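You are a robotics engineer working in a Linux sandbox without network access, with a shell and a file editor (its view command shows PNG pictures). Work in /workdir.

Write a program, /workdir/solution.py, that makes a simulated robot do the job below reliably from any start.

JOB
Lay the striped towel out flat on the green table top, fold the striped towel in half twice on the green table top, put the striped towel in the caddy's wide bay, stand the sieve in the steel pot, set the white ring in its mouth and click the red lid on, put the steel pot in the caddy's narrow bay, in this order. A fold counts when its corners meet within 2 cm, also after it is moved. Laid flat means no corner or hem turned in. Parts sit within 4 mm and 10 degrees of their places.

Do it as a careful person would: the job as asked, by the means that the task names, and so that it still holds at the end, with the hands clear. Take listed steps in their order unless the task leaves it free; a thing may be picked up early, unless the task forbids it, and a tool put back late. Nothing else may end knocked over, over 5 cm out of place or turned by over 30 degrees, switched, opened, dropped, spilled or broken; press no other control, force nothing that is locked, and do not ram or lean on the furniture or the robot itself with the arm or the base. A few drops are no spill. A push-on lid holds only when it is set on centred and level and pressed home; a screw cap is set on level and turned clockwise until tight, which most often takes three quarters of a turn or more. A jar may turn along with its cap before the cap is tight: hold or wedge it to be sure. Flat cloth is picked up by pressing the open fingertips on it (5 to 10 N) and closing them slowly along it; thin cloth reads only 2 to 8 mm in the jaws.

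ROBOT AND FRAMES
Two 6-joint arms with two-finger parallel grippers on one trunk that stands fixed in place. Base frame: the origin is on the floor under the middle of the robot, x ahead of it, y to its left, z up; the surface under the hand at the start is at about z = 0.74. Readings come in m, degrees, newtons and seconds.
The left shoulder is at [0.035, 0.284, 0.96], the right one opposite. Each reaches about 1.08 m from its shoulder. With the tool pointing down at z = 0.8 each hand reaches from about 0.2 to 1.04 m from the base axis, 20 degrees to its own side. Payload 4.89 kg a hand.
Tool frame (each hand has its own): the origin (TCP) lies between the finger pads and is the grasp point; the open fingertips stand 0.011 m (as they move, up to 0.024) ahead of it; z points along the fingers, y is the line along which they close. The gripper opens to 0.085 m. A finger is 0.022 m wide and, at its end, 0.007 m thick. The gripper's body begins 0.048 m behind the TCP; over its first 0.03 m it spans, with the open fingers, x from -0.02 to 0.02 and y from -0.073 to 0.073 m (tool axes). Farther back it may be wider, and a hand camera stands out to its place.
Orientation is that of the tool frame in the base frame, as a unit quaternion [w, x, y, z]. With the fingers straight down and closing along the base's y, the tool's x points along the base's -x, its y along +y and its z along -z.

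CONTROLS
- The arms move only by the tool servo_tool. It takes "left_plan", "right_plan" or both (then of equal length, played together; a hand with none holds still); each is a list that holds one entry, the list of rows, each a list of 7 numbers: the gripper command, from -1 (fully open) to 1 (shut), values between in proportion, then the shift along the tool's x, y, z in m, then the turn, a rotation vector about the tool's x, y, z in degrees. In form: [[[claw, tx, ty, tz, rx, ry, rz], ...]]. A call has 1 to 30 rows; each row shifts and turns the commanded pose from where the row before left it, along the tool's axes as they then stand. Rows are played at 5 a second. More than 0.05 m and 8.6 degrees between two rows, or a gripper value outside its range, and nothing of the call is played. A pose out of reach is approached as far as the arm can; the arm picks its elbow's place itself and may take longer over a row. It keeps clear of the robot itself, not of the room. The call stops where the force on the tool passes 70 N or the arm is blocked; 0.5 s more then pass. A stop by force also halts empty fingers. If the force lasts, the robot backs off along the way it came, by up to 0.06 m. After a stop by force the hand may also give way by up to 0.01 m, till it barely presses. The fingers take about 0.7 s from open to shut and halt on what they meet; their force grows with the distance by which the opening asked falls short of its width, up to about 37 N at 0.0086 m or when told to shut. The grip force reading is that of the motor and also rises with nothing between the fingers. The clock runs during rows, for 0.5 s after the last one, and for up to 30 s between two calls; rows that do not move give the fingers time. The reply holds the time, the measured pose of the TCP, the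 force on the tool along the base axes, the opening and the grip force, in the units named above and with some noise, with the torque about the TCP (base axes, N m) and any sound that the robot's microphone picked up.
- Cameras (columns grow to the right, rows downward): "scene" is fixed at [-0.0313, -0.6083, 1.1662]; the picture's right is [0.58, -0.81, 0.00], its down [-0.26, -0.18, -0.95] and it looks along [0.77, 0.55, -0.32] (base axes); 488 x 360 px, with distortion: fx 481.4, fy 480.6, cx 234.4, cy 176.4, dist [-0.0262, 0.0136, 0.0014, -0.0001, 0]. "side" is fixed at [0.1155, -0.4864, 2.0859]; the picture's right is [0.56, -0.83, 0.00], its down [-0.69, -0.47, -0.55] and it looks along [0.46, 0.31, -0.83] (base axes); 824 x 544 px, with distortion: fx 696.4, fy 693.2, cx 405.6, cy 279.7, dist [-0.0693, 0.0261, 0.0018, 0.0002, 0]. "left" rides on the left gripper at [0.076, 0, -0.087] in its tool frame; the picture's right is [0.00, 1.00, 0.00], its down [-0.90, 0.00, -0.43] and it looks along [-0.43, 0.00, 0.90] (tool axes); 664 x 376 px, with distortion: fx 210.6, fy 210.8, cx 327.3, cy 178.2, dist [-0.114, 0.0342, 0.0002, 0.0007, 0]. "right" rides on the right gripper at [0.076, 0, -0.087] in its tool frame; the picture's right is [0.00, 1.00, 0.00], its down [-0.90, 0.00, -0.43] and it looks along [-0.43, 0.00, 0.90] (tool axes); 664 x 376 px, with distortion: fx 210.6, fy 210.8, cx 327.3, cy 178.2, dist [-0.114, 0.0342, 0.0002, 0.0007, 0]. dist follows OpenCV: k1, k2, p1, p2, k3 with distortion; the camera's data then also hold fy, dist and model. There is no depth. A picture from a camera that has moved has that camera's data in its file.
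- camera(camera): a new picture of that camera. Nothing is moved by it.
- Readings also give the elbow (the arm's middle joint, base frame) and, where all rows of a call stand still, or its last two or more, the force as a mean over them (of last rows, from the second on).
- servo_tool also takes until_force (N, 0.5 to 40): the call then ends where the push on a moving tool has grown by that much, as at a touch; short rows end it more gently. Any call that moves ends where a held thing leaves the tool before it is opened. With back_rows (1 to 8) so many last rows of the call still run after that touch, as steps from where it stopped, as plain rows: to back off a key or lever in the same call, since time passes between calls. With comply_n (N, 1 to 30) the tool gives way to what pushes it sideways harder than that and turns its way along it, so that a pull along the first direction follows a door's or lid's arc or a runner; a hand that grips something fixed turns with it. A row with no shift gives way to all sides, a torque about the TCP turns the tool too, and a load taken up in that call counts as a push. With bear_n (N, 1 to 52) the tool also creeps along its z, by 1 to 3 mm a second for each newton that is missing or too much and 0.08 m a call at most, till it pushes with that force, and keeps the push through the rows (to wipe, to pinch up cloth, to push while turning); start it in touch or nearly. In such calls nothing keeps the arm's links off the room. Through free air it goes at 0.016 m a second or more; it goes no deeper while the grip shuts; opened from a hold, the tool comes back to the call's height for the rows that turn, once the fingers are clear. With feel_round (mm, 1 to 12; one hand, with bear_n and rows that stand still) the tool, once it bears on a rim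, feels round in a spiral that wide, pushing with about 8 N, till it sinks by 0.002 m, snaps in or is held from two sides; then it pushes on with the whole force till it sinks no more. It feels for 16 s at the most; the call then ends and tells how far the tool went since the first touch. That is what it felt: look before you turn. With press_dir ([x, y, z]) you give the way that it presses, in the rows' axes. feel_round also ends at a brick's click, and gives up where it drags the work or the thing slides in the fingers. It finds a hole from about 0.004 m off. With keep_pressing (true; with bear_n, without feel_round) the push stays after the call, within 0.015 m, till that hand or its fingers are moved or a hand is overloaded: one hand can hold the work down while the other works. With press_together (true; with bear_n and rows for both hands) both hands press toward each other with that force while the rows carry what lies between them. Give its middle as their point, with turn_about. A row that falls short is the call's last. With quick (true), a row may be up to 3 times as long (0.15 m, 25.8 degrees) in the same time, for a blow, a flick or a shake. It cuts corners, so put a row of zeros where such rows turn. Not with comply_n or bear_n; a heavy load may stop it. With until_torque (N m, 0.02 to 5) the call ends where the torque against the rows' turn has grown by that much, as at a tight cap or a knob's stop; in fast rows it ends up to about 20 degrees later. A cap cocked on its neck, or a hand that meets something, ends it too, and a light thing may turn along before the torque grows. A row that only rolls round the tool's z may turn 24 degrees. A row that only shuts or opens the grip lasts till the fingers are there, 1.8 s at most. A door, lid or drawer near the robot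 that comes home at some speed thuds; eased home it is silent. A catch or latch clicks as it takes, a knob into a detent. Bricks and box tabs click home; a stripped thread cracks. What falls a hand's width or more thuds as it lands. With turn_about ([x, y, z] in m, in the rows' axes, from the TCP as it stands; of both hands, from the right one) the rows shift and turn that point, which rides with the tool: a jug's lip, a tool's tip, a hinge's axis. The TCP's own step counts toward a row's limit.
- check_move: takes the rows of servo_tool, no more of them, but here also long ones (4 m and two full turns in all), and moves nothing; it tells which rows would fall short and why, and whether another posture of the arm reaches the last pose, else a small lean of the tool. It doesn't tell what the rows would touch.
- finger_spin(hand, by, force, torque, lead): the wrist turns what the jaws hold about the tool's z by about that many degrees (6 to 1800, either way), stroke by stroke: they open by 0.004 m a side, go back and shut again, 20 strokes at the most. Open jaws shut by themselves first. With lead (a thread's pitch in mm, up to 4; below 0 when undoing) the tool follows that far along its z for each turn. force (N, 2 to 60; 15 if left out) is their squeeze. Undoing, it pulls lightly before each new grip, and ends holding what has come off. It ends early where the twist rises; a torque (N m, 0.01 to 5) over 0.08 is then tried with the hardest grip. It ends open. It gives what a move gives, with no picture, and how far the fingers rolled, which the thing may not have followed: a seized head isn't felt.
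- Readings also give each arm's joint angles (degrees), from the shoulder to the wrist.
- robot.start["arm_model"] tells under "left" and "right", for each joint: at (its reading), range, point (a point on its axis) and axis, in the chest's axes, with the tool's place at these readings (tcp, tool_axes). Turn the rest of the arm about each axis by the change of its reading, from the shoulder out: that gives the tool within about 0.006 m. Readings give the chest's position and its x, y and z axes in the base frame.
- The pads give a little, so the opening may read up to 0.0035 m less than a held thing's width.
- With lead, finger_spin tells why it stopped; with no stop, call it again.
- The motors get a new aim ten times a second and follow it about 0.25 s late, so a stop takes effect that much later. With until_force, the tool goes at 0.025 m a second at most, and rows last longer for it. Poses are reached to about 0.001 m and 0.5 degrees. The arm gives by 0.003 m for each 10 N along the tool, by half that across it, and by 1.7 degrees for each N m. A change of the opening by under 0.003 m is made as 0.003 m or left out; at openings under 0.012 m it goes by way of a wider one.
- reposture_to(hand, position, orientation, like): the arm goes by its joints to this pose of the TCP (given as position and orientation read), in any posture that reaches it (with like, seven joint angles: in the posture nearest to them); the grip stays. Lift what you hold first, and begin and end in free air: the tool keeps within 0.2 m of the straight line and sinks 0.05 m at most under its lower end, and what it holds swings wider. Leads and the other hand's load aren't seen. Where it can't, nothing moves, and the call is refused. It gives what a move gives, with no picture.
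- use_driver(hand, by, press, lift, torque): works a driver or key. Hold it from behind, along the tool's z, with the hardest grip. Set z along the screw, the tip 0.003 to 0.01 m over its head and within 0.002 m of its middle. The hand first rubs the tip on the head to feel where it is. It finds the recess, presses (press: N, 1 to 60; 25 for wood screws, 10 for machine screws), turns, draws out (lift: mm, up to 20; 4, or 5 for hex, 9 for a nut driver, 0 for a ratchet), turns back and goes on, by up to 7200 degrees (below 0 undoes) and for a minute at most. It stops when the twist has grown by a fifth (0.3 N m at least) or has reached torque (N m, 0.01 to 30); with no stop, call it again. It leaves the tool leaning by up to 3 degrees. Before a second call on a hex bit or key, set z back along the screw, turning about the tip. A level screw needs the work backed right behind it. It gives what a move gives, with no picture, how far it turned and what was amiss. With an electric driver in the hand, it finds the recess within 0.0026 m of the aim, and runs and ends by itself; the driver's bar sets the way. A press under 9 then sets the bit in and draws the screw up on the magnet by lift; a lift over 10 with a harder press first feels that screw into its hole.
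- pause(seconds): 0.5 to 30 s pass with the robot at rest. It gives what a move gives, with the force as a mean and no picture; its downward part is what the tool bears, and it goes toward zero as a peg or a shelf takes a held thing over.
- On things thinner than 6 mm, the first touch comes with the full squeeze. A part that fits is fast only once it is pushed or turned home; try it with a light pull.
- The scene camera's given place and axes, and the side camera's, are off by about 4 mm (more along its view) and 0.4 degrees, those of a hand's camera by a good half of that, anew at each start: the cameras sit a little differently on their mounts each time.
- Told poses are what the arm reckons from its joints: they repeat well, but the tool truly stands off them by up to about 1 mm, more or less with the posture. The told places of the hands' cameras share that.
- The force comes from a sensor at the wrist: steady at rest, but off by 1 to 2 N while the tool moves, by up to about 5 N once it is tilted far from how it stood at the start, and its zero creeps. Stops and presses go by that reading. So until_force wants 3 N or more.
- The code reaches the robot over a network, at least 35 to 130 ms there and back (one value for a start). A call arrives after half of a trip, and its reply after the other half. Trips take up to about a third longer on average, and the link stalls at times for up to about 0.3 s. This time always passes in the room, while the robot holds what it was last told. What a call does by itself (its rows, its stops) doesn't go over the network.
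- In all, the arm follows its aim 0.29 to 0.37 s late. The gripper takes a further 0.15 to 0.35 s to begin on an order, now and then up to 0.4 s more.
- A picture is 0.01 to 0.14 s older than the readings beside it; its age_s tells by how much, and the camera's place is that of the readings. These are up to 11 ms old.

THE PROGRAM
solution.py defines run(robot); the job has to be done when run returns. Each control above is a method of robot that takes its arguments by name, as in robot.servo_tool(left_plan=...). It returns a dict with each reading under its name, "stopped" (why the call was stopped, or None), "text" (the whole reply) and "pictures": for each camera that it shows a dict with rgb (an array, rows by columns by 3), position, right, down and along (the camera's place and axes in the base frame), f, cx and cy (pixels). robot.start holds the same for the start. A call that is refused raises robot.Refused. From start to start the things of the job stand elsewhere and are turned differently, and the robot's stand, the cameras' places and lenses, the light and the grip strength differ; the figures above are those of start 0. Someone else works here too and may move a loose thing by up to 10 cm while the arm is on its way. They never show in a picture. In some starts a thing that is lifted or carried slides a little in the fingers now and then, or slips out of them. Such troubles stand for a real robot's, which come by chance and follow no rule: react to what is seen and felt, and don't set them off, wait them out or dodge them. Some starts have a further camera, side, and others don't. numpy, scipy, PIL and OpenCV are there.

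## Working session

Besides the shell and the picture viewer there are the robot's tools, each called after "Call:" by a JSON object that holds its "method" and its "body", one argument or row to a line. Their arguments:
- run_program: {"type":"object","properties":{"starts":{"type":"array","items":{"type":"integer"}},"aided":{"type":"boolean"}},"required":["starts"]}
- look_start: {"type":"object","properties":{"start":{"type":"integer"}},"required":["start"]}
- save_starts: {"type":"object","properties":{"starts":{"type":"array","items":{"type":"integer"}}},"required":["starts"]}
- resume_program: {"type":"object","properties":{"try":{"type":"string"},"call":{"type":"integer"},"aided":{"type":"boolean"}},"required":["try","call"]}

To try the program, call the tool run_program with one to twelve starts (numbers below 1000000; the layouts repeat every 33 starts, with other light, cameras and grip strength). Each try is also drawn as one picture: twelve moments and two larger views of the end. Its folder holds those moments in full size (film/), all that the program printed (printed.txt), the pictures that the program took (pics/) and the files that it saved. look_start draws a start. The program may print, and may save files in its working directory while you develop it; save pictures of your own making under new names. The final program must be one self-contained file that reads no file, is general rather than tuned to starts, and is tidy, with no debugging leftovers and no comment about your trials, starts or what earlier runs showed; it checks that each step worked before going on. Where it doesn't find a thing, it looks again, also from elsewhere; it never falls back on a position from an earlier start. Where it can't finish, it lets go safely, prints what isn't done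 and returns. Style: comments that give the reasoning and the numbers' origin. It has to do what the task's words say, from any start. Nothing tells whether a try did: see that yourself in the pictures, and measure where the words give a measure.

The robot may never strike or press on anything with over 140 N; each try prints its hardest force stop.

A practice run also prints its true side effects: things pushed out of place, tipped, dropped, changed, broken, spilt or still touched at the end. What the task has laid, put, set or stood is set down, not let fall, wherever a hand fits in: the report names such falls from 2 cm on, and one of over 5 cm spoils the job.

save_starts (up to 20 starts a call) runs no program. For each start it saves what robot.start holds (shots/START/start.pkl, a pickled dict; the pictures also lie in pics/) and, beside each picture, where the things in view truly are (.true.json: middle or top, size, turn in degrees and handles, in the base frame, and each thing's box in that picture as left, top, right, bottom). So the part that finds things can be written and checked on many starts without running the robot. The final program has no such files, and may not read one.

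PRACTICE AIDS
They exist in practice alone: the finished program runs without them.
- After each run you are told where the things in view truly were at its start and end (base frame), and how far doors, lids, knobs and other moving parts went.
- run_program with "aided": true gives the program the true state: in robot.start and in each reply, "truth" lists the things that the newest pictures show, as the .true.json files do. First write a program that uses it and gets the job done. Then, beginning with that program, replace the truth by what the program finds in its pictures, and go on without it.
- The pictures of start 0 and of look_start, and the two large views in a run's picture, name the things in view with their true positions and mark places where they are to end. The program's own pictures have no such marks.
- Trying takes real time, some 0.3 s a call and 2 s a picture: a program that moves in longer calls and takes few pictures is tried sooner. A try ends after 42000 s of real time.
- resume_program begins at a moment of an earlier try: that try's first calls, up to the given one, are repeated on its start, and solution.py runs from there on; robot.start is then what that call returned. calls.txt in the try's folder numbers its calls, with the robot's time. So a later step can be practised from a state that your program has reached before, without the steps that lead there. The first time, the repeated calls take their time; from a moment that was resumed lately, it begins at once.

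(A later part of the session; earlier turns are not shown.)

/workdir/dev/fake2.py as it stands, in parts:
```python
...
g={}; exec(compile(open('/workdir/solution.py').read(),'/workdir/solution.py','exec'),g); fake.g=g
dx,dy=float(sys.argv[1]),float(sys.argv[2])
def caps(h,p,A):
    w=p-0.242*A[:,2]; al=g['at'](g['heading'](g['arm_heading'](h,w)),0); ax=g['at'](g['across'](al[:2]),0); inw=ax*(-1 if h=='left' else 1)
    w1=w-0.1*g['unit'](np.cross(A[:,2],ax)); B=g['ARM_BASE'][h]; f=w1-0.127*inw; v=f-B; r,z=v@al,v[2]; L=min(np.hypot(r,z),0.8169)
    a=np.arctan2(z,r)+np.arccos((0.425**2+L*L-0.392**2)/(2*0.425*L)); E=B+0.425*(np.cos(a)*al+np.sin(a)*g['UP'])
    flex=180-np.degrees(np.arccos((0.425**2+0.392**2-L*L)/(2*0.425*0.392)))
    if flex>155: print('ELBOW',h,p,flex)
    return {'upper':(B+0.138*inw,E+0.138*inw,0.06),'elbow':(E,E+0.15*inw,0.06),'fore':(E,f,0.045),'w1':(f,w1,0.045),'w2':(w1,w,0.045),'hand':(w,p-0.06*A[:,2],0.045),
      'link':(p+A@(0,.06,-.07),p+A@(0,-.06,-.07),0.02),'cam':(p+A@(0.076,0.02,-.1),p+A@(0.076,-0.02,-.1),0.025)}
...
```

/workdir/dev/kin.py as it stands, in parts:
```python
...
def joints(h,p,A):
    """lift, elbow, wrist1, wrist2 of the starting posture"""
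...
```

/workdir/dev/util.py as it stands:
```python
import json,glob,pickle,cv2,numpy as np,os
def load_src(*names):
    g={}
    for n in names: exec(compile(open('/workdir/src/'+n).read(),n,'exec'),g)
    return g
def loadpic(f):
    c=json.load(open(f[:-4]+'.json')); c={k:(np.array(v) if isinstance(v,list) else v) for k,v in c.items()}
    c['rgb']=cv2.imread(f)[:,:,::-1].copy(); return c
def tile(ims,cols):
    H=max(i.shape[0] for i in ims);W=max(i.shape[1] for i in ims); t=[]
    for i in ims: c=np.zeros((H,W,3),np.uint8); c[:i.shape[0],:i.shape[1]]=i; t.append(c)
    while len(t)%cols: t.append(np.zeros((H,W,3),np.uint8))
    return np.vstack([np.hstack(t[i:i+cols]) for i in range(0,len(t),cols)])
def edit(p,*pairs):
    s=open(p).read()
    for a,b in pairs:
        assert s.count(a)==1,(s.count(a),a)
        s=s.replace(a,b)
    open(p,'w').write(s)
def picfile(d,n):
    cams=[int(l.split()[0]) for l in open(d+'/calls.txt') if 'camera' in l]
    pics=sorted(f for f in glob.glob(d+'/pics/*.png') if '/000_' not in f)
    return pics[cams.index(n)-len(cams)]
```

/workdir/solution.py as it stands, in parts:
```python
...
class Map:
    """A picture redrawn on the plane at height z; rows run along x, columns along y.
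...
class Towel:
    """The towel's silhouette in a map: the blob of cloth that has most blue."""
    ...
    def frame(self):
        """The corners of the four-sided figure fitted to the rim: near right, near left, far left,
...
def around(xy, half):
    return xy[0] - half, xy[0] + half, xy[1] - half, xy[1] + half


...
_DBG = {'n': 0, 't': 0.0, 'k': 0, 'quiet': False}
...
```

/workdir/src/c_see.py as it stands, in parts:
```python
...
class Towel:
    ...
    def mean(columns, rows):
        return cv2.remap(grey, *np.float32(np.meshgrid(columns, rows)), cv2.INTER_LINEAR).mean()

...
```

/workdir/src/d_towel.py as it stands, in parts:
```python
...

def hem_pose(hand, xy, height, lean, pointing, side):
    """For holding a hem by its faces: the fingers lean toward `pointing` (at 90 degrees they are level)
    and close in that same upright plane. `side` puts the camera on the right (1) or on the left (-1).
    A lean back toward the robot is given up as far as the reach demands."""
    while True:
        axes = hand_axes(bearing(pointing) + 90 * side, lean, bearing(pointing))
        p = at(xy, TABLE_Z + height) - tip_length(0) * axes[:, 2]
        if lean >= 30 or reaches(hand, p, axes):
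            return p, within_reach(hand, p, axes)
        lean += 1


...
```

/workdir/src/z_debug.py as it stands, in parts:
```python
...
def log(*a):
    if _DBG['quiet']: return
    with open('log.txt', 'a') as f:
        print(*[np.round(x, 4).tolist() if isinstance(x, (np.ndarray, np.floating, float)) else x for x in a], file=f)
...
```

```bash
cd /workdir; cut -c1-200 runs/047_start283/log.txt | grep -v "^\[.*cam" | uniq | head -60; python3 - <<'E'
import sys; sys.path.insert(0,'dev'); sys.path.insert(0,'.')
from util import *
import solution as S
S._DBG['quiet']=True
ims=[]
for f in sorted(glob.glob('runs/047_start283/pics/*_left.png')):
    p=loadpic(f)
    if p['position'][2]>1.1 and p['along'][2]<-0.8:
        t=S.Towel(S.Map(p))
        if not t.found or t.area<0.09: continue
        for i in (0,3):
            c=t.frame()[i]; c2=c+0.03*np.sign(t.centre-c)
            m=S.Map(p,box=S.around(c2,0.07),cell=0.0007,jaws_open=False); ims.append(m.rgb[:,:,::-1].copy())
cv2.imwrite('dev/m.png',np.vstack([tile(ims[0::2],5),tile(ims[1::2],5)]))
E
```

```text
{'s': [0.657, -0.12, 0.474, 0.827, 0.145]}
[1] t=101.0 +101.0 2 rows {'quick': True} | l [0.8275, 0.1454, 1.0487] e=[0.5, 0.4, -1.3] F=[0.2, 0.4, 0.0] w=0.0851 | r [0.6208, -0.2492, 1.0194] e=[0.8, 0.8, -0.6] F=[0.3, -0.3, -0.3] w=0.0851
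   TRUE [[0.956, 0.348, 0.743], [0.682, 0.343, 0.741], [0.684, -0.07, 0.741], [0.951, -0.052, 0.741]] open 0.98 top 0.754 d01,23,03,12,02,13 [274, 268, 400, 413, 499, 478]
SCORES 2 [1.0, 1.0, 1.0, 0.0] 0.0065
[3] t=104.3 +3.3 6 rows {'quick': True} | r [0.9418, -0.0544, 0.8148] e=[1.5, 0.1, -0.6] F=[1.4, -0.1, 0.3] w=0.0445 | l [0.6002, 0.4209, 1.0188] e=[0.2, 0.9, -1.2] F=[0.1, 0.4, -0.3] w=0.0851
   TRUE [[0.956, 0.348, 0.743], [0.682, 0.343, 0.741], [0.684, -0.07, 0.741], [0.951, -0.052, 0.741]] open 0.98 top 0.754 d01,23,03,12,02,13 [274, 268, 400, 413, 499, 478]
[5] t=118.2 +13.9 14 rows  | r [0.9418, -0.0544, 0.7698] e=[1.5, 0.1, -0.6] F=[0.2, 0.1, 1.0] w=0.0021
   TRUE [[0.956, 0.348, 0.743], [0.681, 0.343, 0.741], [0.684, -0.07, 0.741], [0.948, -0.05, 0.741]] open 0.98 top 0.754 d01,23,03,12,02,13 [275, 265, 398, 413, 499, 475]
[7] t=122.9 +4.7 20 rows  | r [0.8743, -0.0039, 0.8739] e=[1.7, 0.2, -0.2] F=[2.5, 5.8, 3.0] w=0.0021
   TRUE [[0.956, 0.348, 0.743], [0.681, 0.343, 0.741], [0.686, -0.071, 0.741], [0.876, 0.026, 0.868]] open 0.86 top 0.871 d01,23,03,12,02,13 [275, 248, 355, 414, 498, 393]
[10] t=126.3 +3.4 13 rows  | r [0.9472, -0.0654, 0.7869] e=[1.3, -0.4, 0.0] F=[1.0, 1.7, 1.5] w=0.0021
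   TRUE [[0.956, 0.348, 0.744], [0.682, 0.34, 0.741], [0.687, -0.073, 0.741], [0.95, -0.05, 0.763]] open 1.0 top 0.774 d01,23,03,12,02,13 [274, 265, 398, 413, 500, 474]
[12] t=129.8 +3.5 8 rows  | r [0.9652, -0.083, 0.8496] e=[1.5, -0.4, 0.2] F=[1.6, 1.4, 0.9] w=0.0199
[13] t=132.2 +2.4 7 rows {'quick': True} | l [0.8274, 0.1449, 1.0492] e=[0.4, -0.1, -0.8] F=[-0.3, 0.8, 0.2] w=0.0851 | r [0.6207, -0.2501, 1.0209] e=[0.7, -0.1, 0.9] F=[0.2, -0.5, 0.6] w=0.0851
   TRUE [[0.956, 0.348, 0.744], [0.682, 0.34, 0.741], [0.687, -0.073, 0.741], [0.95, -0.052, 0.741]] open 1.0 top 0.747 d01,23,03,12,02,13 [274, 264, 400, 413, 500, 475]
SCORES 14 [1.0, 0.8125, 1.0, 0.0] 0.0088
[15] t=134.3 +2.1 6 rows {'quick': True} | r [0.9477, -0.0571, 0.8157] e=[1.3, -0.0, 0.1] F=[0.1, -0.7, -0.2] w=0.0445 | l [0.6004, 0.4202, 1.0196] e=[0.4, 0.2, -0.4] F=[0.3, 0.2, 0.0] w=0.0851
   TRUE [[0.956, 0.348, 0.744], [0.682, 0.34, 0.741], [0.687, -0.073, 0.741], [0.95, -0.052, 0.741]] open 1.0 top 0.747 d01,23,03,12,02,13 [274, 264, 400, 413, 500, 475]
[17] t=138.3 +4.0 14 rows  | r [0.9482, -0.0578, 0.7716] e=[1.8, -0.7, 1.0] F=[0.7, -0.2, 0.4] w=0.0
   TRUE [[0.956, 0.348, 0.744], [0.682, 0.34, 0.741], [0.687, -0.073, 0.741], [0.95, -0.052, 0.741]] open 1.0 top 0.747 d01,23,03,12,02,13 [274, 264, 400, 413, 500, 475]
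[19] t=141.0 +2.7 8 rows  | r [0.9665, -0.0748, 0.834] e=[2.0, -0.4, 0.9] F=[1.2, 0.1, 0.1] w=0.0199
[20] t=143.3 +2.3 7 rows {'quick': True} | l [0.8273, 0.1445, 1.0497] e=[0.3, -0.5, -0.3] F=[0.7, 1.1, 0.1] w=0.0851 | r [0.6208, -0.25, 1.0208] e=[0.8, 0.0, 0.8] F=[0.1, -0.2, -0.2] w=0.0851
   TRUE [[0.956, 0.348, 0.744], [0.682, 0.34, 0.741], [0.687, -0.073, 0.741], [0.95, -0.052, 0.741]] open 1.0 top 0.747 d01,23,03,12,02,13 [274, 264, 400, 413, 500, 475]
SCORES 21 [1.0, 0.8125, 1.0, 0.0] 0.0094
hem faces [0.682, 0.3446] [0.682, -0.0731]
[22] t=146.4 +3.1 7 rows {'quick': True} | l [0.7277, 0.3201, 0.8147] e=[0.3, -0.3, -1.0] F=[0.0, 0.6, 0.1] w=0.0 | r [0.7282, -0.0469, 0.8155] e=[1.7, 0.4, -0.2] F=[0.1, 0.0, -0.2] w=0.0
   TRUE [[0.956, 0.348, 0.744], [0.682, 0.34, 0.741], [0.687, -0.073, 0.741], [0.95, -0.052, 0.741]] open 1.0 top 0.747 d01,23,03,12,02,13 [274, 264, 400, 413, 500, 475]
mount left [-0.0012, -0.0022]
   TRUE [[0.956, 0.348, 0.744], [0.682, 0.34, 0.741], [0.687, -0.073, 0.741], [0.95, -0.052, 0.741]] open 1.0 top 0.747 d01,23,03,12,02,13 [274, 264, 400, 413, 500, 475]
mount right [-0.0015, -0.0045]
   corner [0.6818, 0.3409] vs guess [-0.0, -4.0] vs true [-0.0, 1.0] bare 0.6944
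   corner [0.6869, -0.0775] vs guess [5.0, -4.0] vs true [-0.0, -4.0] bare 0.75
[25] t=148.1 +1.7 4 rows  | l [0.7277, 0.3156, 0.768] e=[0.4, -1.1, -1.4] F=[0.4, 1.0, 0.3] w=0.0 | r [0.7329, -0.0512, 0.7695] e=[1.5, 0.5, 0.1] F=[0.1, -0.9, 0.2] w=0.0
[26] t=150.1 +2.0 7 rows {'bear_n': 5} | l [0.6823, 0.3151, 0.7653] e=[1.8, -0.8, 1.9] F=[1.2, 0.5, 6.4] w=0.0 | r [0.6818, -0.0523, 0.7652] e=[2.3, 0.2, 1.8] F=[1.3, -0.6, 3.5] w=0.0
[27] t=151.2 +1.1 2 rows  | l [0.6809, 0.3151, 0.8225] e=[-1.4, -0.0, -1.3] F=[-0.4, 0.6, 0.0] w=0.0 | r [0.6809, -0.0531, 0.822] e=[-0.9, -0.8, -1.7] F=[0.4, -1.0, -0.5] w=0.0
edge [np.float64(0.6545), np.float64(0.6535)] [[0.6495, 0.3229], [0.6485, -0.0595]] 0.0
   lean left 68
   lean right 90
[28] t=153.3 +2.1 7 rows {'quick': True} | l [0.6141, 0.3226, 0.7506] e=[-1.2, -0.3, -1.3] F=[-1.9, 0.1, -0.6] w=0.06 | r [0.601, -0.0601, 0.746] e=[-0.7, -0.6, -1.0] F=[2.9, 2.9, -1.9] w=0.06
[29] t=155.5 +2.2 8 rows  | l [0.6421, 0.323, 0.7748] e=[-1.2, 0.1, -1.1] F=[-1.8, 0.0, -0.7] w=0.06 | r [0.6289, -0.0595, 0.7696] e=[-0.8, -0.0, -1.4] F=[2.4, 2.8, -2.3] w=0.06
   TRUE [[0.912, 0.345, 0.744], [0.639, 0.339, 0.745], [0.639, -0.073, 0.741], [0.9, -0.056, 0.741]] open 0.99 top 0.749 d01,23,03,12,02,13 [273, 262, 401, 412, 499, 473]
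[32] t=158.7 +3.2 9 rows  | l [0.626, 0.3226, 0.7487] e=[-1.6, -0.3, -1.2] F=[-1.4, -0.2, -0.2] w=0.0015 | r [0.624, -0.0601, 0.7399] e=[-0.8, -0.6, -1.1] F=[1.9, 2.9, -2.1] w=0.0015
   TRUE [[0.908, 0.347, 0.744], [0.633, 0.338, 0.746], [0.636, -0.07, 0.74], [0.9, -0.055, 0.741]] open 0.99 top 0.749 d01,23,03,12,02,13 [275, 264, 402, 408, 498, 475]
[35] t=162.7 +4.0 12 rows  | l [0.6431, 0.3238, 0.9612] e=[-1.5, 0.9, -1.9] F=[-0.1, 0.5, -0.3] w=0.0015 | r [0.643, -0.0591, 0.9613] e=[-0.6, 0.4, -1.8] F=[0.4, -0.5, -0.2] w=0.0015
[36] t=165.5 +2.8 6 rows  | l [0.7523, 0.3367, 1.0624] e=[-1.7, 0.5, -1.3] F=[0.3, 0.3, -0.4] w=0.0015 | r [0.7532, -0.0456, 1.0626] e=[-0.8, 0.6, -1.1] F=[-0.6, 0.2, 0.4] w=0.0015
[37] t=170.4 +4.9 21 rows  | l [0.9402, 0.3362, 0.775] e=[-2.4, 0.0, -0.7] F=[-0.1, 0.8, 0.0] w=0.0015 | r [0.9366, -0.0482, 0.777] e=[-1.5, -0.1, -0.4] F=[0.3, -0.4, 0.2] w=0.0015
[38] t=173.4 +3.0 8 rows  | l [0.96, 0.3369, 0.8252] e=[-2.0, 0.7, -0.5] F=[-0.4, 0.6, -0.5] w=0.0217 | r [0.956, -0.0481, 0.8272] e=[-1.5, 0.0, -0.2] F=[0.5, -0.1, 0.0] w=0.0217
[39] t=175.8 +2.4 8 rows {'quick': True} | l [0.825, 0.1456, 1.0491] e=[-2.0, 0.6, -0.9] F=[-0.3, 0.4, 0.0] w=0.0847 | r [0.6192, -0.2494, 1.0193] e=[-0.8, 0.6, -0.7] F=[1.0, -0.8, -0.3] w=0.0851
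   TRUE [[0.68, 0.358, 0.741], [0.957, 0.353, 0.744], [0.955, -0.058, 0.751], [0.693, -0.046, 0.748]] open 0.99 top 0.751 d01,23,03,12,02,13 [277, 262, 404, 411, 499, 478]
[41] t=176.9 +1.1 1 rows {'quick': True} | r [0.6188, -0.2498, 1.0194] e=[-1.2, 0.2, -0.6] F=[0.7, -0.6, -0.3] w=0.0851
SCORES 41 [0.0, 1.0, 1.0, 1.0] 0.0127
```

View /workdir/dev/m.png

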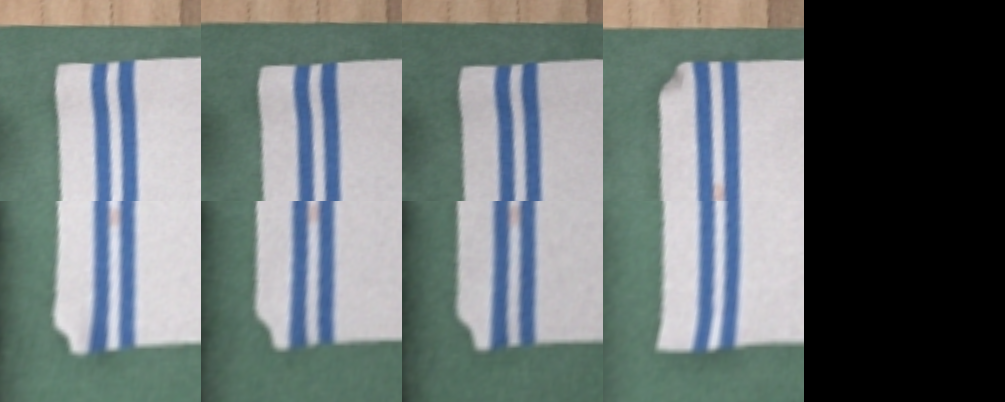

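```bash
cd /workdir; tail -5 runs/047_start283/calls.txt; head -2 runs/047_start283/calls.txt; echo 0 > /tmp/ctr
```

```text
85 170.4 s servo_tool
86 173.4 s servo_tool
87 175.8 s servo_tool
88 175.9 s camera
89 176.9 s servo_tool
1 1.7 s servo_tool
2 1.8 s camera
```

Call:
{"method": "resume_program", "body": {
  "try": "047_start283",
  "call": 87,
  "aided": true
}}

```text
start 283: the program ran to its end; ended at 229 s after 34 calls; force stops 0; side effects: none; picture: runs/048_start283/film.png
truly, at the start (base frame, m): striped towel middle [0.912, 0.129, 0.76], its own corners [[0.805, 0.078, 0.76], [0.864, 0.156, 0.741], [1.026, 0.213, 0.741], [0.962, 0.033, 0.741]], 23% lying open; caddy's wide bay top [0.955, -0.213, 0.745], turned -90.0 degrees; steel pot middle [0.73, -0.153, 0.768], turned 56.0 degrees; brass sieve middle [0.706, -0.264, 0.764], turned -107.0 degrees; splash ring middle [0.771, -0.26, 0.747], turned 179.0 degrees; washer lid middle [0.735, -0.356, 0.75], turned -16.0 degrees; caddy's narrow bay top [0.955, -0.34, 0.745], turned -90.0 degrees; wooden caddy middle [0.955, -0.25, 0.756], turned -90.0 degrees
truly, at the end (base frame, m): striped towel middle [0.818, 0.146, 0.741], its own corners [[0.959, 0.354, 0.742], [0.683, 0.353, 0.741], [0.682, -0.063, 0.741], [0.956, -0.059, 0.741]], 99% lying open; green table top top [0.925, 0.15, 0.74], turned -90.0 degrees; caddy's wide bay top [0.955, -0.213, 0.745], turned -90.0 degrees; steel pot middle [0.73, -0.153, 0.768], turned 56.0 degrees; brass sieve middle [0.706, -0.264, 0.764], turned -107.0 degrees; splash ring middle [0.771, -0.26, 0.747], turned 179.0 degrees; washer lid middle [0.735, -0.356, 0.75], turned -16.0 degrees; caddy's narrow bay top [0.955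, -0.34, 0.745], turned -90.0 degrees; wooden caddy middle [0.955, -0.25, 0.756], turned -90.0 degrees
truly, parts that move: door lever turns from 0 (shut) to 40 (open) degrees: -0 at the start, -0 to -0 on the way, -0 at the end
```

```bash
cd /workdir; cut -c1-200 runs/048_start283/log.txt | grep -v "^\[.*cam" | uniq | grep "TRUE\|SCORES\|w=0.00[12]" | head -30
```

```text
   TRUE [[0.68, 0.358, 0.741], [0.957, 0.353, 0.744], [0.955, -0.058, 0.751], [0.693, -0.046, 0.748]] open 0.99 top 0.751 d01,23,03,12,02,13 [277, 262, 404, 411, 499, 478]
SCORES 2 [0.0, 1.0, 1.0, 1.0] 0.0128
   TRUE [[0.68, 0.358, 0.741], [0.957, 0.353, 0.744], [0.955, -0.058, 0.751], [0.693, -0.046, 0.748]] open 0.99 top 0.751 d01,23,03,12,02,13 [277, 262, 404, 411, 499, 478]
[5] t=183.9 +4.9 14 rows  | r [0.6913, -0.0436, 0.7683] e=[-0.8, 0.3, -0.4] F=[0.2, 0.1, 0.4] w=0.0011
   TRUE [[0.68, 0.358, 0.741], [0.957, 0.353, 0.744], [0.955, -0.058, 0.751], [0.693, -0.046, 0.747]] open 0.99 top 0.751 d01,23,03,12,02,13 [277, 262, 404, 411, 499, 478]
   TRUE [[0.68, 0.358, 0.741], [0.957, 0.353, 0.744], [0.955, -0.058, 0.751], [0.766, 0.026, 0.871]] open 0.86 top 0.871 d01,23,03,12,02,13 [277, 239, 367, 411, 499, 399]
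   TRUE [[0.68, 0.358, 0.741], [0.957, 0.353, 0.744], [0.955, -0.058, 0.751], [0.692, -0.048, 0.766]] open 0.99 top 0.766 d01,23,03,12,02,13 [277, 264, 407, 411, 499, 481]
   TRUE [[0.68, 0.358, 0.741], [0.957, 0.353, 0.744], [0.955, -0.058, 0.751], [0.682, -0.06, 0.746]] open 0.99 top 0.751 d01,23,03,12,02,13 [277, 273, 418, 411, 499, 496]
SCORES 14 [1.0, 1.0, 1.0, 1.0] 0.0046
   TRUE [[0.68, 0.358, 0.741], [0.957, 0.353, 0.744], [0.955, -0.058, 0.751], [0.682, -0.06, 0.746]] open 0.99 top 0.751 d01,23,03,12,02,13 [277, 273, 418, 411, 499, 496]
   TRUE [[0.68, 0.358, 0.741], [0.957, 0.353, 0.744], [0.955, -0.058, 0.751], [0.682, -0.06, 0.746]] open 0.99 top 0.751 d01,23,03,12,02,13 [277, 273, 418, 411, 499, 496]
   TRUE [[0.637, 0.357, 0.746], [0.913, 0.353, 0.744], [0.91, -0.061, 0.75], [0.636, -0.059, 0.747]] open 1.0 top 0.75 d01,23,03,12,02,13 [276, 274, 416, 414, 499, 496]
[25] t=211.4 +3.2 9 rows  | l [0.6265, 0.3419, 0.7501] e=[-1.4, 0.8, -0.5] F=[-1.2, 0.3, -0.4] w=0.0015 | r [0.6233, -0.0446, 0.7403] e=[-1.0, 0.2, -0.7] F=[3.4, 2.9, -1.7] w=0.0021
   TRUE [[0.632, 0.355, 0.748], [0.908, 0.355, 0.745], [0.911, -0.06, 0.749], [0.637, -0.054, 0.74]] open 0.99 top 0.749 d01,23,03,12,02,13 [276, 274, 409, 415, 500, 491]
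[28] t=215.4 +4.0 12 rows  | l [0.6443, 0.341, 0.9618] e=[-0.3, -0.1, -1.3] F=[-0.1, 0.7, -0.6] w=0.0015 | r [0.6426, -0.0444, 0.9614] e=[-0.5, 0.4, -1.7] F=[0.5, -0.1, -0.6] w=0.0021
[29] t=218.1 +2.7 6 rows  | l [0.753, 0.3385, 1.0634] e=[-0.8, 0.6, -0.3] F=[-0.1, 0.1, -0.6] w=0.0015 | r [0.7538, -0.0483, 1.0619] e=[0.0, -0.4, -1.8] F=[0.5, -0.1, 0.0] w=0.0021
[30] t=223.2 +5.1 21 rows  | l [0.9407, 0.3393, 0.7755] e=[-1.9, 1.4, -0.2] F=[-0.1, 0.2, 0.2] w=0.0015 | r [0.9365, -0.0495, 0.7763] e=[-1.6, 0.4, -1.1] F=[0.5, -0.4, 0.6] w=0.0021
   TRUE [[0.959, 0.354, 0.742], [0.683, 0.353, 0.741], [0.682, -0.063, 0.741], [0.956, -0.059, 0.741]] open 0.99 top 0.746 d01,23,03,12,02,13 [276, 274, 413, 416, 501, 494]
SCORES 34 [1.0, 1.0, 1.0, 0.625] 0.0058
```

```bash
cd /workdir; cat dev/fake.py | head -50; cat dev/kin.py | head -40; python3 - <<'E'
import re,glob,numpy as np,json
out=[]
for f in glob.glob('/workdir/runs/03[37]_start*/log.txt')+glob.glob('/workdir/runs/027_start*/log.txt'):
    L=open(f).read().split('\n')
    for i,l in enumerate(L):
        if l.startswith('   corner') and L[i+1].startswith('   corner'):
            a=[json.loads(re.search(r'vs guess (\[.*?\])',x).group(1)) for x in L[i:i+2]]
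            b=[json.loads(re.search(r'vs true (\[.*?\])',x).group(1)) for x in L[i:i+2]]
            out.append((a,b,f))
m=np.array([np.linalg.norm(a,axis=1) for a,b,f in out]); print(len(m),np.percentile(m.max(1),[50,90,95,99,100]))
print(np.mean([a for a,b,f in out],0),np.std([a for a,b,f in out],0))
for (a,b,f),x in zip(out,m):
    if x.max()>10: print(f[14:26],a,b)
E
```

```text
# dry run: a stub robot that plays rows kinematically and returns canned pictures (catches crashes only)
import sys; sys.path.insert(0,'dev')
from util import *
from scipy.spatial.transform import Rotation
def check(h,p,A,t,w):
    if not g['reaches'](h,p,A,0.009): print('REACH',t,h,p)
    al=g['heading'](g['arm_heading'](h,p-0.242*A[:,2])); ax=g['at'](g['across'](al),0); d=g['unit'](np.cross(A[:,2],ax))
    q6=np.degrees(np.arctan2(d@A[:,1],-d@A[:,0])); q5=np.degrees(np.arccos(A[:,2]@ax))
    if abs(q6)>160 or not 25<q5<155: print('WRIST',t,h,p,round(q6),round(q5))
    for name,pt,m in (('cam',(0.076,0,-0.087),0.04),('link',(0,0.068,-0.07),0.01),('link',(0,-0.068,-0.07),0.01)):
        x=p+A@pt
        if x[0]>0.6-m and x[2]<0.74+m: print('LOW',name,t,h,x)
class Fake:
    class Refused(Exception): pass
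    def __init__(s,start,pics):
        s.start=pickle.load(open(f'/workdir/shots/{start}/start.pkl','rb')); s.r=dict(s.start); s.pics=list(pics)
    def servo_tool(s,**k):
        r=dict(s.r); 
        for h in('left','right'):
            if h+'_plan' in k:
                p=np.array(r[h+'_position']); q=r[h+'_orientation']; R=Rotation.from_quat([*q[1:],q[0]]); m=3 if k.get('quick') else 1
                assert 1<=len(k[h+'_plan'][0])<=30
                for row in k[h+'_plan'][0]:
                    assert np.linalg.norm(row[1:4])<=0.05*m and np.linalg.norm(row[4:])<=8.6*m and abs(row[0])<=1
                    p=p+R.apply(row[1:4]); R=R*Rotation.from_rotvec(row[4:],degrees=True); check(h,p,R.as_matrix(),r['time_s'],(1-row[0])*0.0425)
                q=R.as_quat(); r[h+'_position']=p.round(4).tolist(); r[h+'_orientation']=[q[3],*q[:3]]; r[h+'_gripper_width']=max(0.003,round((1-row[0])*0.0425,4)); n=len(k[h+'_plan'][0])
        r['time_s']=round(r['time_s']+0.2*n+0.5,1); s.r=r; return r
    def pause(s,seconds): return s.r
    def camera(s,camera):
        f=s.pics.pop(0) if len(s.pics)>1 else s.pics[0]
        return dict(s.r,pictures={camera:loadpic(f)})
if __name__=='__main__':
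    g={}; exec(compile(open('/workdir/solution.py').read(),'/workdir/solution.py','exec'),g)
    pics=[os.path.abspath(f) for f in sys.argv[2:]]
    os.makedirs('/tmp/fake',exist_ok=True); os.chdir('/tmp/fake'); open('log.txt','w')
    g['corner_near']=lambda pic,guess,*a: guess+0.002
    g['run'](Fake(int(sys.argv[1]),pics))
import numpy as np, sys
exec(open('/workdir/src/a_geom.py').read())
def joints(h,p,A):
    """lift, elbow, wrist1, wrist2 of the starting posture"""
    w=p-0.242*A[:,2]; hd=arm_heading(h,w); al=at(heading(hd),0); ax=at(across(al[:2]),0)
    u=unit(np.cross(A[:,2],ax)); v=w-0.1*u-ARM_BASE[h]; r,z=v@al,v[2]; L=np.hypot(r,z)
    if L>0.8169: return None
    lift=90-np.degrees(np.arctan2(z,r)+np.arccos((0.425**2+L*L-0.392**2)/(2*0.425*L)))
    flex=180-np.degrees(np.arccos((0.425**2+0.392**2-L*L)/(2*0.425*0.392)))
    pitch=np.degrees(np.arctan2(u[2],u@al))
    return np.array([hd,lift,flex,lift+flex+pitch,np.degrees(np.arccos(A[:,2]@ax))])
if __name__=='__main__':
    print(joints('left',np.array([0.5253,0.1959,1.0238]),DOWN))
    for h,ys,side in(('left',(0.32,0.38,0.44),-1),('right',(-0.05,0.05,0.13),1)):
      for y in ys:
        for yaw in (-45,-30,-15,0,15,30):
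            out=[]
            for back in (0,0.03,0.06):
                best=0
                for lean in range(0,100):
                    A=hand_axes(yaw+90*side,lean,yaw); p=at(np.array([0.6,y])-back*heading(yaw),0.741)-0.024*A[:,2]
                    j=joints(h,p,A)
                    if j[3]>270 or j[1]>110: break
                    best=lean
                out.append(best)
            print(h,y,yaw,out,joints(h,p,A).round())
107 [ 6.70820393 11.40175425 12.51634413 14.86606875 46.09772229]
[[2.51401869 0.09345794]
 [3.35514019 1.59813084]] [[4.40128377 2.84993101]
 [5.77499013 4.74363285]]
033_start323 [[3.0, 5.0], [10.0, 5.0]] [[-3.0, 3.0], [2.0, -1.0]]
033_start323 [[6.0, 4.0], [10.0, 5.0]] [[-2.0, 3.0], [1.0, -0.0]]
037_start333 [[8.0, -2.0], [10.0, -4.0]] [[-3.0, 17.0], [0.0, -1.0]]
037_start333 [[0.0, -3.0], [-30.0, -35.0]] [[-0.0, 2.0], [-32.0, -33.0]]
037_start333 [[12.0, -2.0], [10.0, -3.0]] [[-1.0, 16.0], [-0.0, -1.0]]
033_start328 [[-7.0, -10.0], [-3.0, 1.0]] [[-4.0, -2.0], [1.0, 0.0]]
033_start328 [[1.0, -1.0], [10.0, 6.0]] [[-0.0, 1.0], [-2.0, 2.0]]
037_start331 [[10.0, 1.0], [8.0, 2.0]] [[0.0, 1.0], [-0.0, 0.0]]
037_start339 [[11.0, 1.0], [14.0, 1.0]] [[-1.0, 3.0], [1.0, -1.0]]
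037_start339 [[7.0, 2.0], [14.0, 5.0]] [[-0.0, 2.0], [1.0, -0.0]]
037_start339 [[8.0, 2.0], [12.0, -0.0]] [[-1.0, 2.0], [2.0, 0.0]]
037_start339 [[12.0, -5.0], [10.0, -1.0]] [[-2.0, 2.0], [1.0, 1.0]]
027_start16/ [[5.0, -1.0], [10.0, 5.0]] [[-0.0, 2.0], [-1.0, 3.0]]
027_start277 [[0.0, -3.0], [5.0, 14.0]] [[-1.0, -1.0], [-2.0, 3.0]]
027_start282 [[9.0, 4.0], [12.0, 4.0]] [[-1.0, 1.0], [-1.0, 1.0]]
027_start267 [[10.0, 5.0], [11.0, 3.0]] [[-1.0, 2.0], [-0.0, -1.0]]
027_start267 [[9.0, -2.0], [11.0, 3.0]] [[-2.0, 1.0], [-1.0, 1.0]]
```

```bash
cd /workdir; cat > dev/unc.py <<'E'
import sys; sys.path.insert(0,'dev')
src=open('dev/fake2.py').read().split('old=g[')[0].replace("dx,dy=float(sys.argv[1]),float(sys.argv[2])","")
exec(src)
import fake
for lean,off,h in ((80,0,.13),(75,0,.15),(70,0,.15),(80,15,.15),(80,25,.15)):
  print('lean',lean,'off',off)
  for dx,dy in((0,0),(0,.1),(.05,0)):
    row=[]
    for c,inw in(((.63,-.06),(1,1)),((.91,-.06),(-1,1)),((.63,.35),(1,-1)),((.91,.35),(-1,-1))):
        inw=g['unit'](inw); c=np.array(c)+[dx,dy]; hand,side=('left',1) if inw[1]<0 else('right',-1)
        p,A=g['hem_pose'](hand,c+0.12*inw,h,lean,g['heading'](-side*(90+off)),side)
        j=kin.joints(hand,p,A); cp=caps(hand,p,A)
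        low=min((min(a[2],b[2])-r-.74,k) for k,(a,b,r) in cp.items() if k not in('link',))
        row.append(f"{np.degrees(np.arccos(-A[2,2])):.0f}/{g['bearing'](A[:,2]):.0f} w1={j[3]:.0f} w2={j[4]:.0f} low={low[0]*1000:.0f}{low[1]}")
    print('  ',dx,dy,' | '.join(row))
E
python3 dev/unc.py
```

```text
lean 80 off 0
   0 0 80/90 w1=171 w2=11 low=88fore | 80/90 w1=153 w2=11 low=93fore | 80/-90 w1=67 w2=157 low=100hand | 80/-90 w1=58 w2=160 low=100hand
   0 0.1 80/90 w1=192 w2=16 low=52fore | 80/90 w1=172 w2=15 low=57fore | 80/-90 w1=56 w2=150 low=100hand | 80/-90 w1=45 w2=154 low=100hand
   0.05 0 80/90 w1=163 w2=11 low=90fore | 80/90 w1=144 w2=11 low=95fore | 80/-90 w1=63 w2=159 low=100hand | 80/-90 w1=51 w2=161 low=100hand
lean 75 off 0
   0 0 75/90 w1=160 w2=16 low=127hand | 75/90 w1=144 w2=16 low=127hand | 75/-90 w1=76 w2=155 low=127hand | 75/-90 w1=69 w2=157 low=127hand
   0 0.1 75/90 w1=178 w2=20 low=108fore | 75/90 w1=160 w2=19 low=113fore | 75/-90 w1=64 w2=149 low=127hand | 75/-90 w1=55 w2=152 low=127hand
   0.05 0 75/90 w1=153 w2=16 low=127hand | 75/90 w1=135 w2=16 low=127hand | 75/-90 w1=74 w2=156 low=127hand | 75/-90 w1=64 w2=158 low=127hand
lean 70 off 0
   0 0 70/90 w1=154 w2=21 low=134hand | 70/90 w1=139 w2=21 low=134hand | 70/-90 w1=86 w2=152 low=134hand | 70/-90 w1=79 w2=154 low=134hand
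   0 0.1 70/90 w1=169 w2=24 low=134hand | 70/90 w1=151 w2=23 low=134hand | 70/-90 w1=72 w2=147 low=134hand | 70/-90 w1=65 w2=149 low=134hand
   0.05 0 70/90 w1=147 w2=21 low=134hand | 70/90 w1=131 w2=21 low=134hand | 70/-90 w1=84 w2=153 low=134hand | 70/-90 w1=74 w2=155 low=134hand
lean 80 off 15
   0 0 80/105 w1=79 w2=14 low=120hand | 80/105 w1=59 w2=14 low=120hand | 80/-105 w1=46 w2=146 low=120hand | 80/-105 w1=27 w2=148 low=120hand
   0 0.1 80/105 w1=113 w2=10 low=120hand | 80/105 w1=86 w2=11 low=120hand | 80/-105 w1=40 w2=139 low=120hand | 78/-103 w1=26 w2=143 low=116camTraceback (most recent call last):
  File "/workdir/dev/unc.py", line 14, in <module>
    row.append(f"{np.degrees(np.arccos(-A[2,2])):.0f}/{g['bearing'](A[:,2]):.0f} w1={j[3]:.0f} w2={j[4]:.0f} low={low[0]*1000:.0f}{low[1]}")
                                                                                     ~^^^
TypeError: 'NoneType' object is not subscriptable
```

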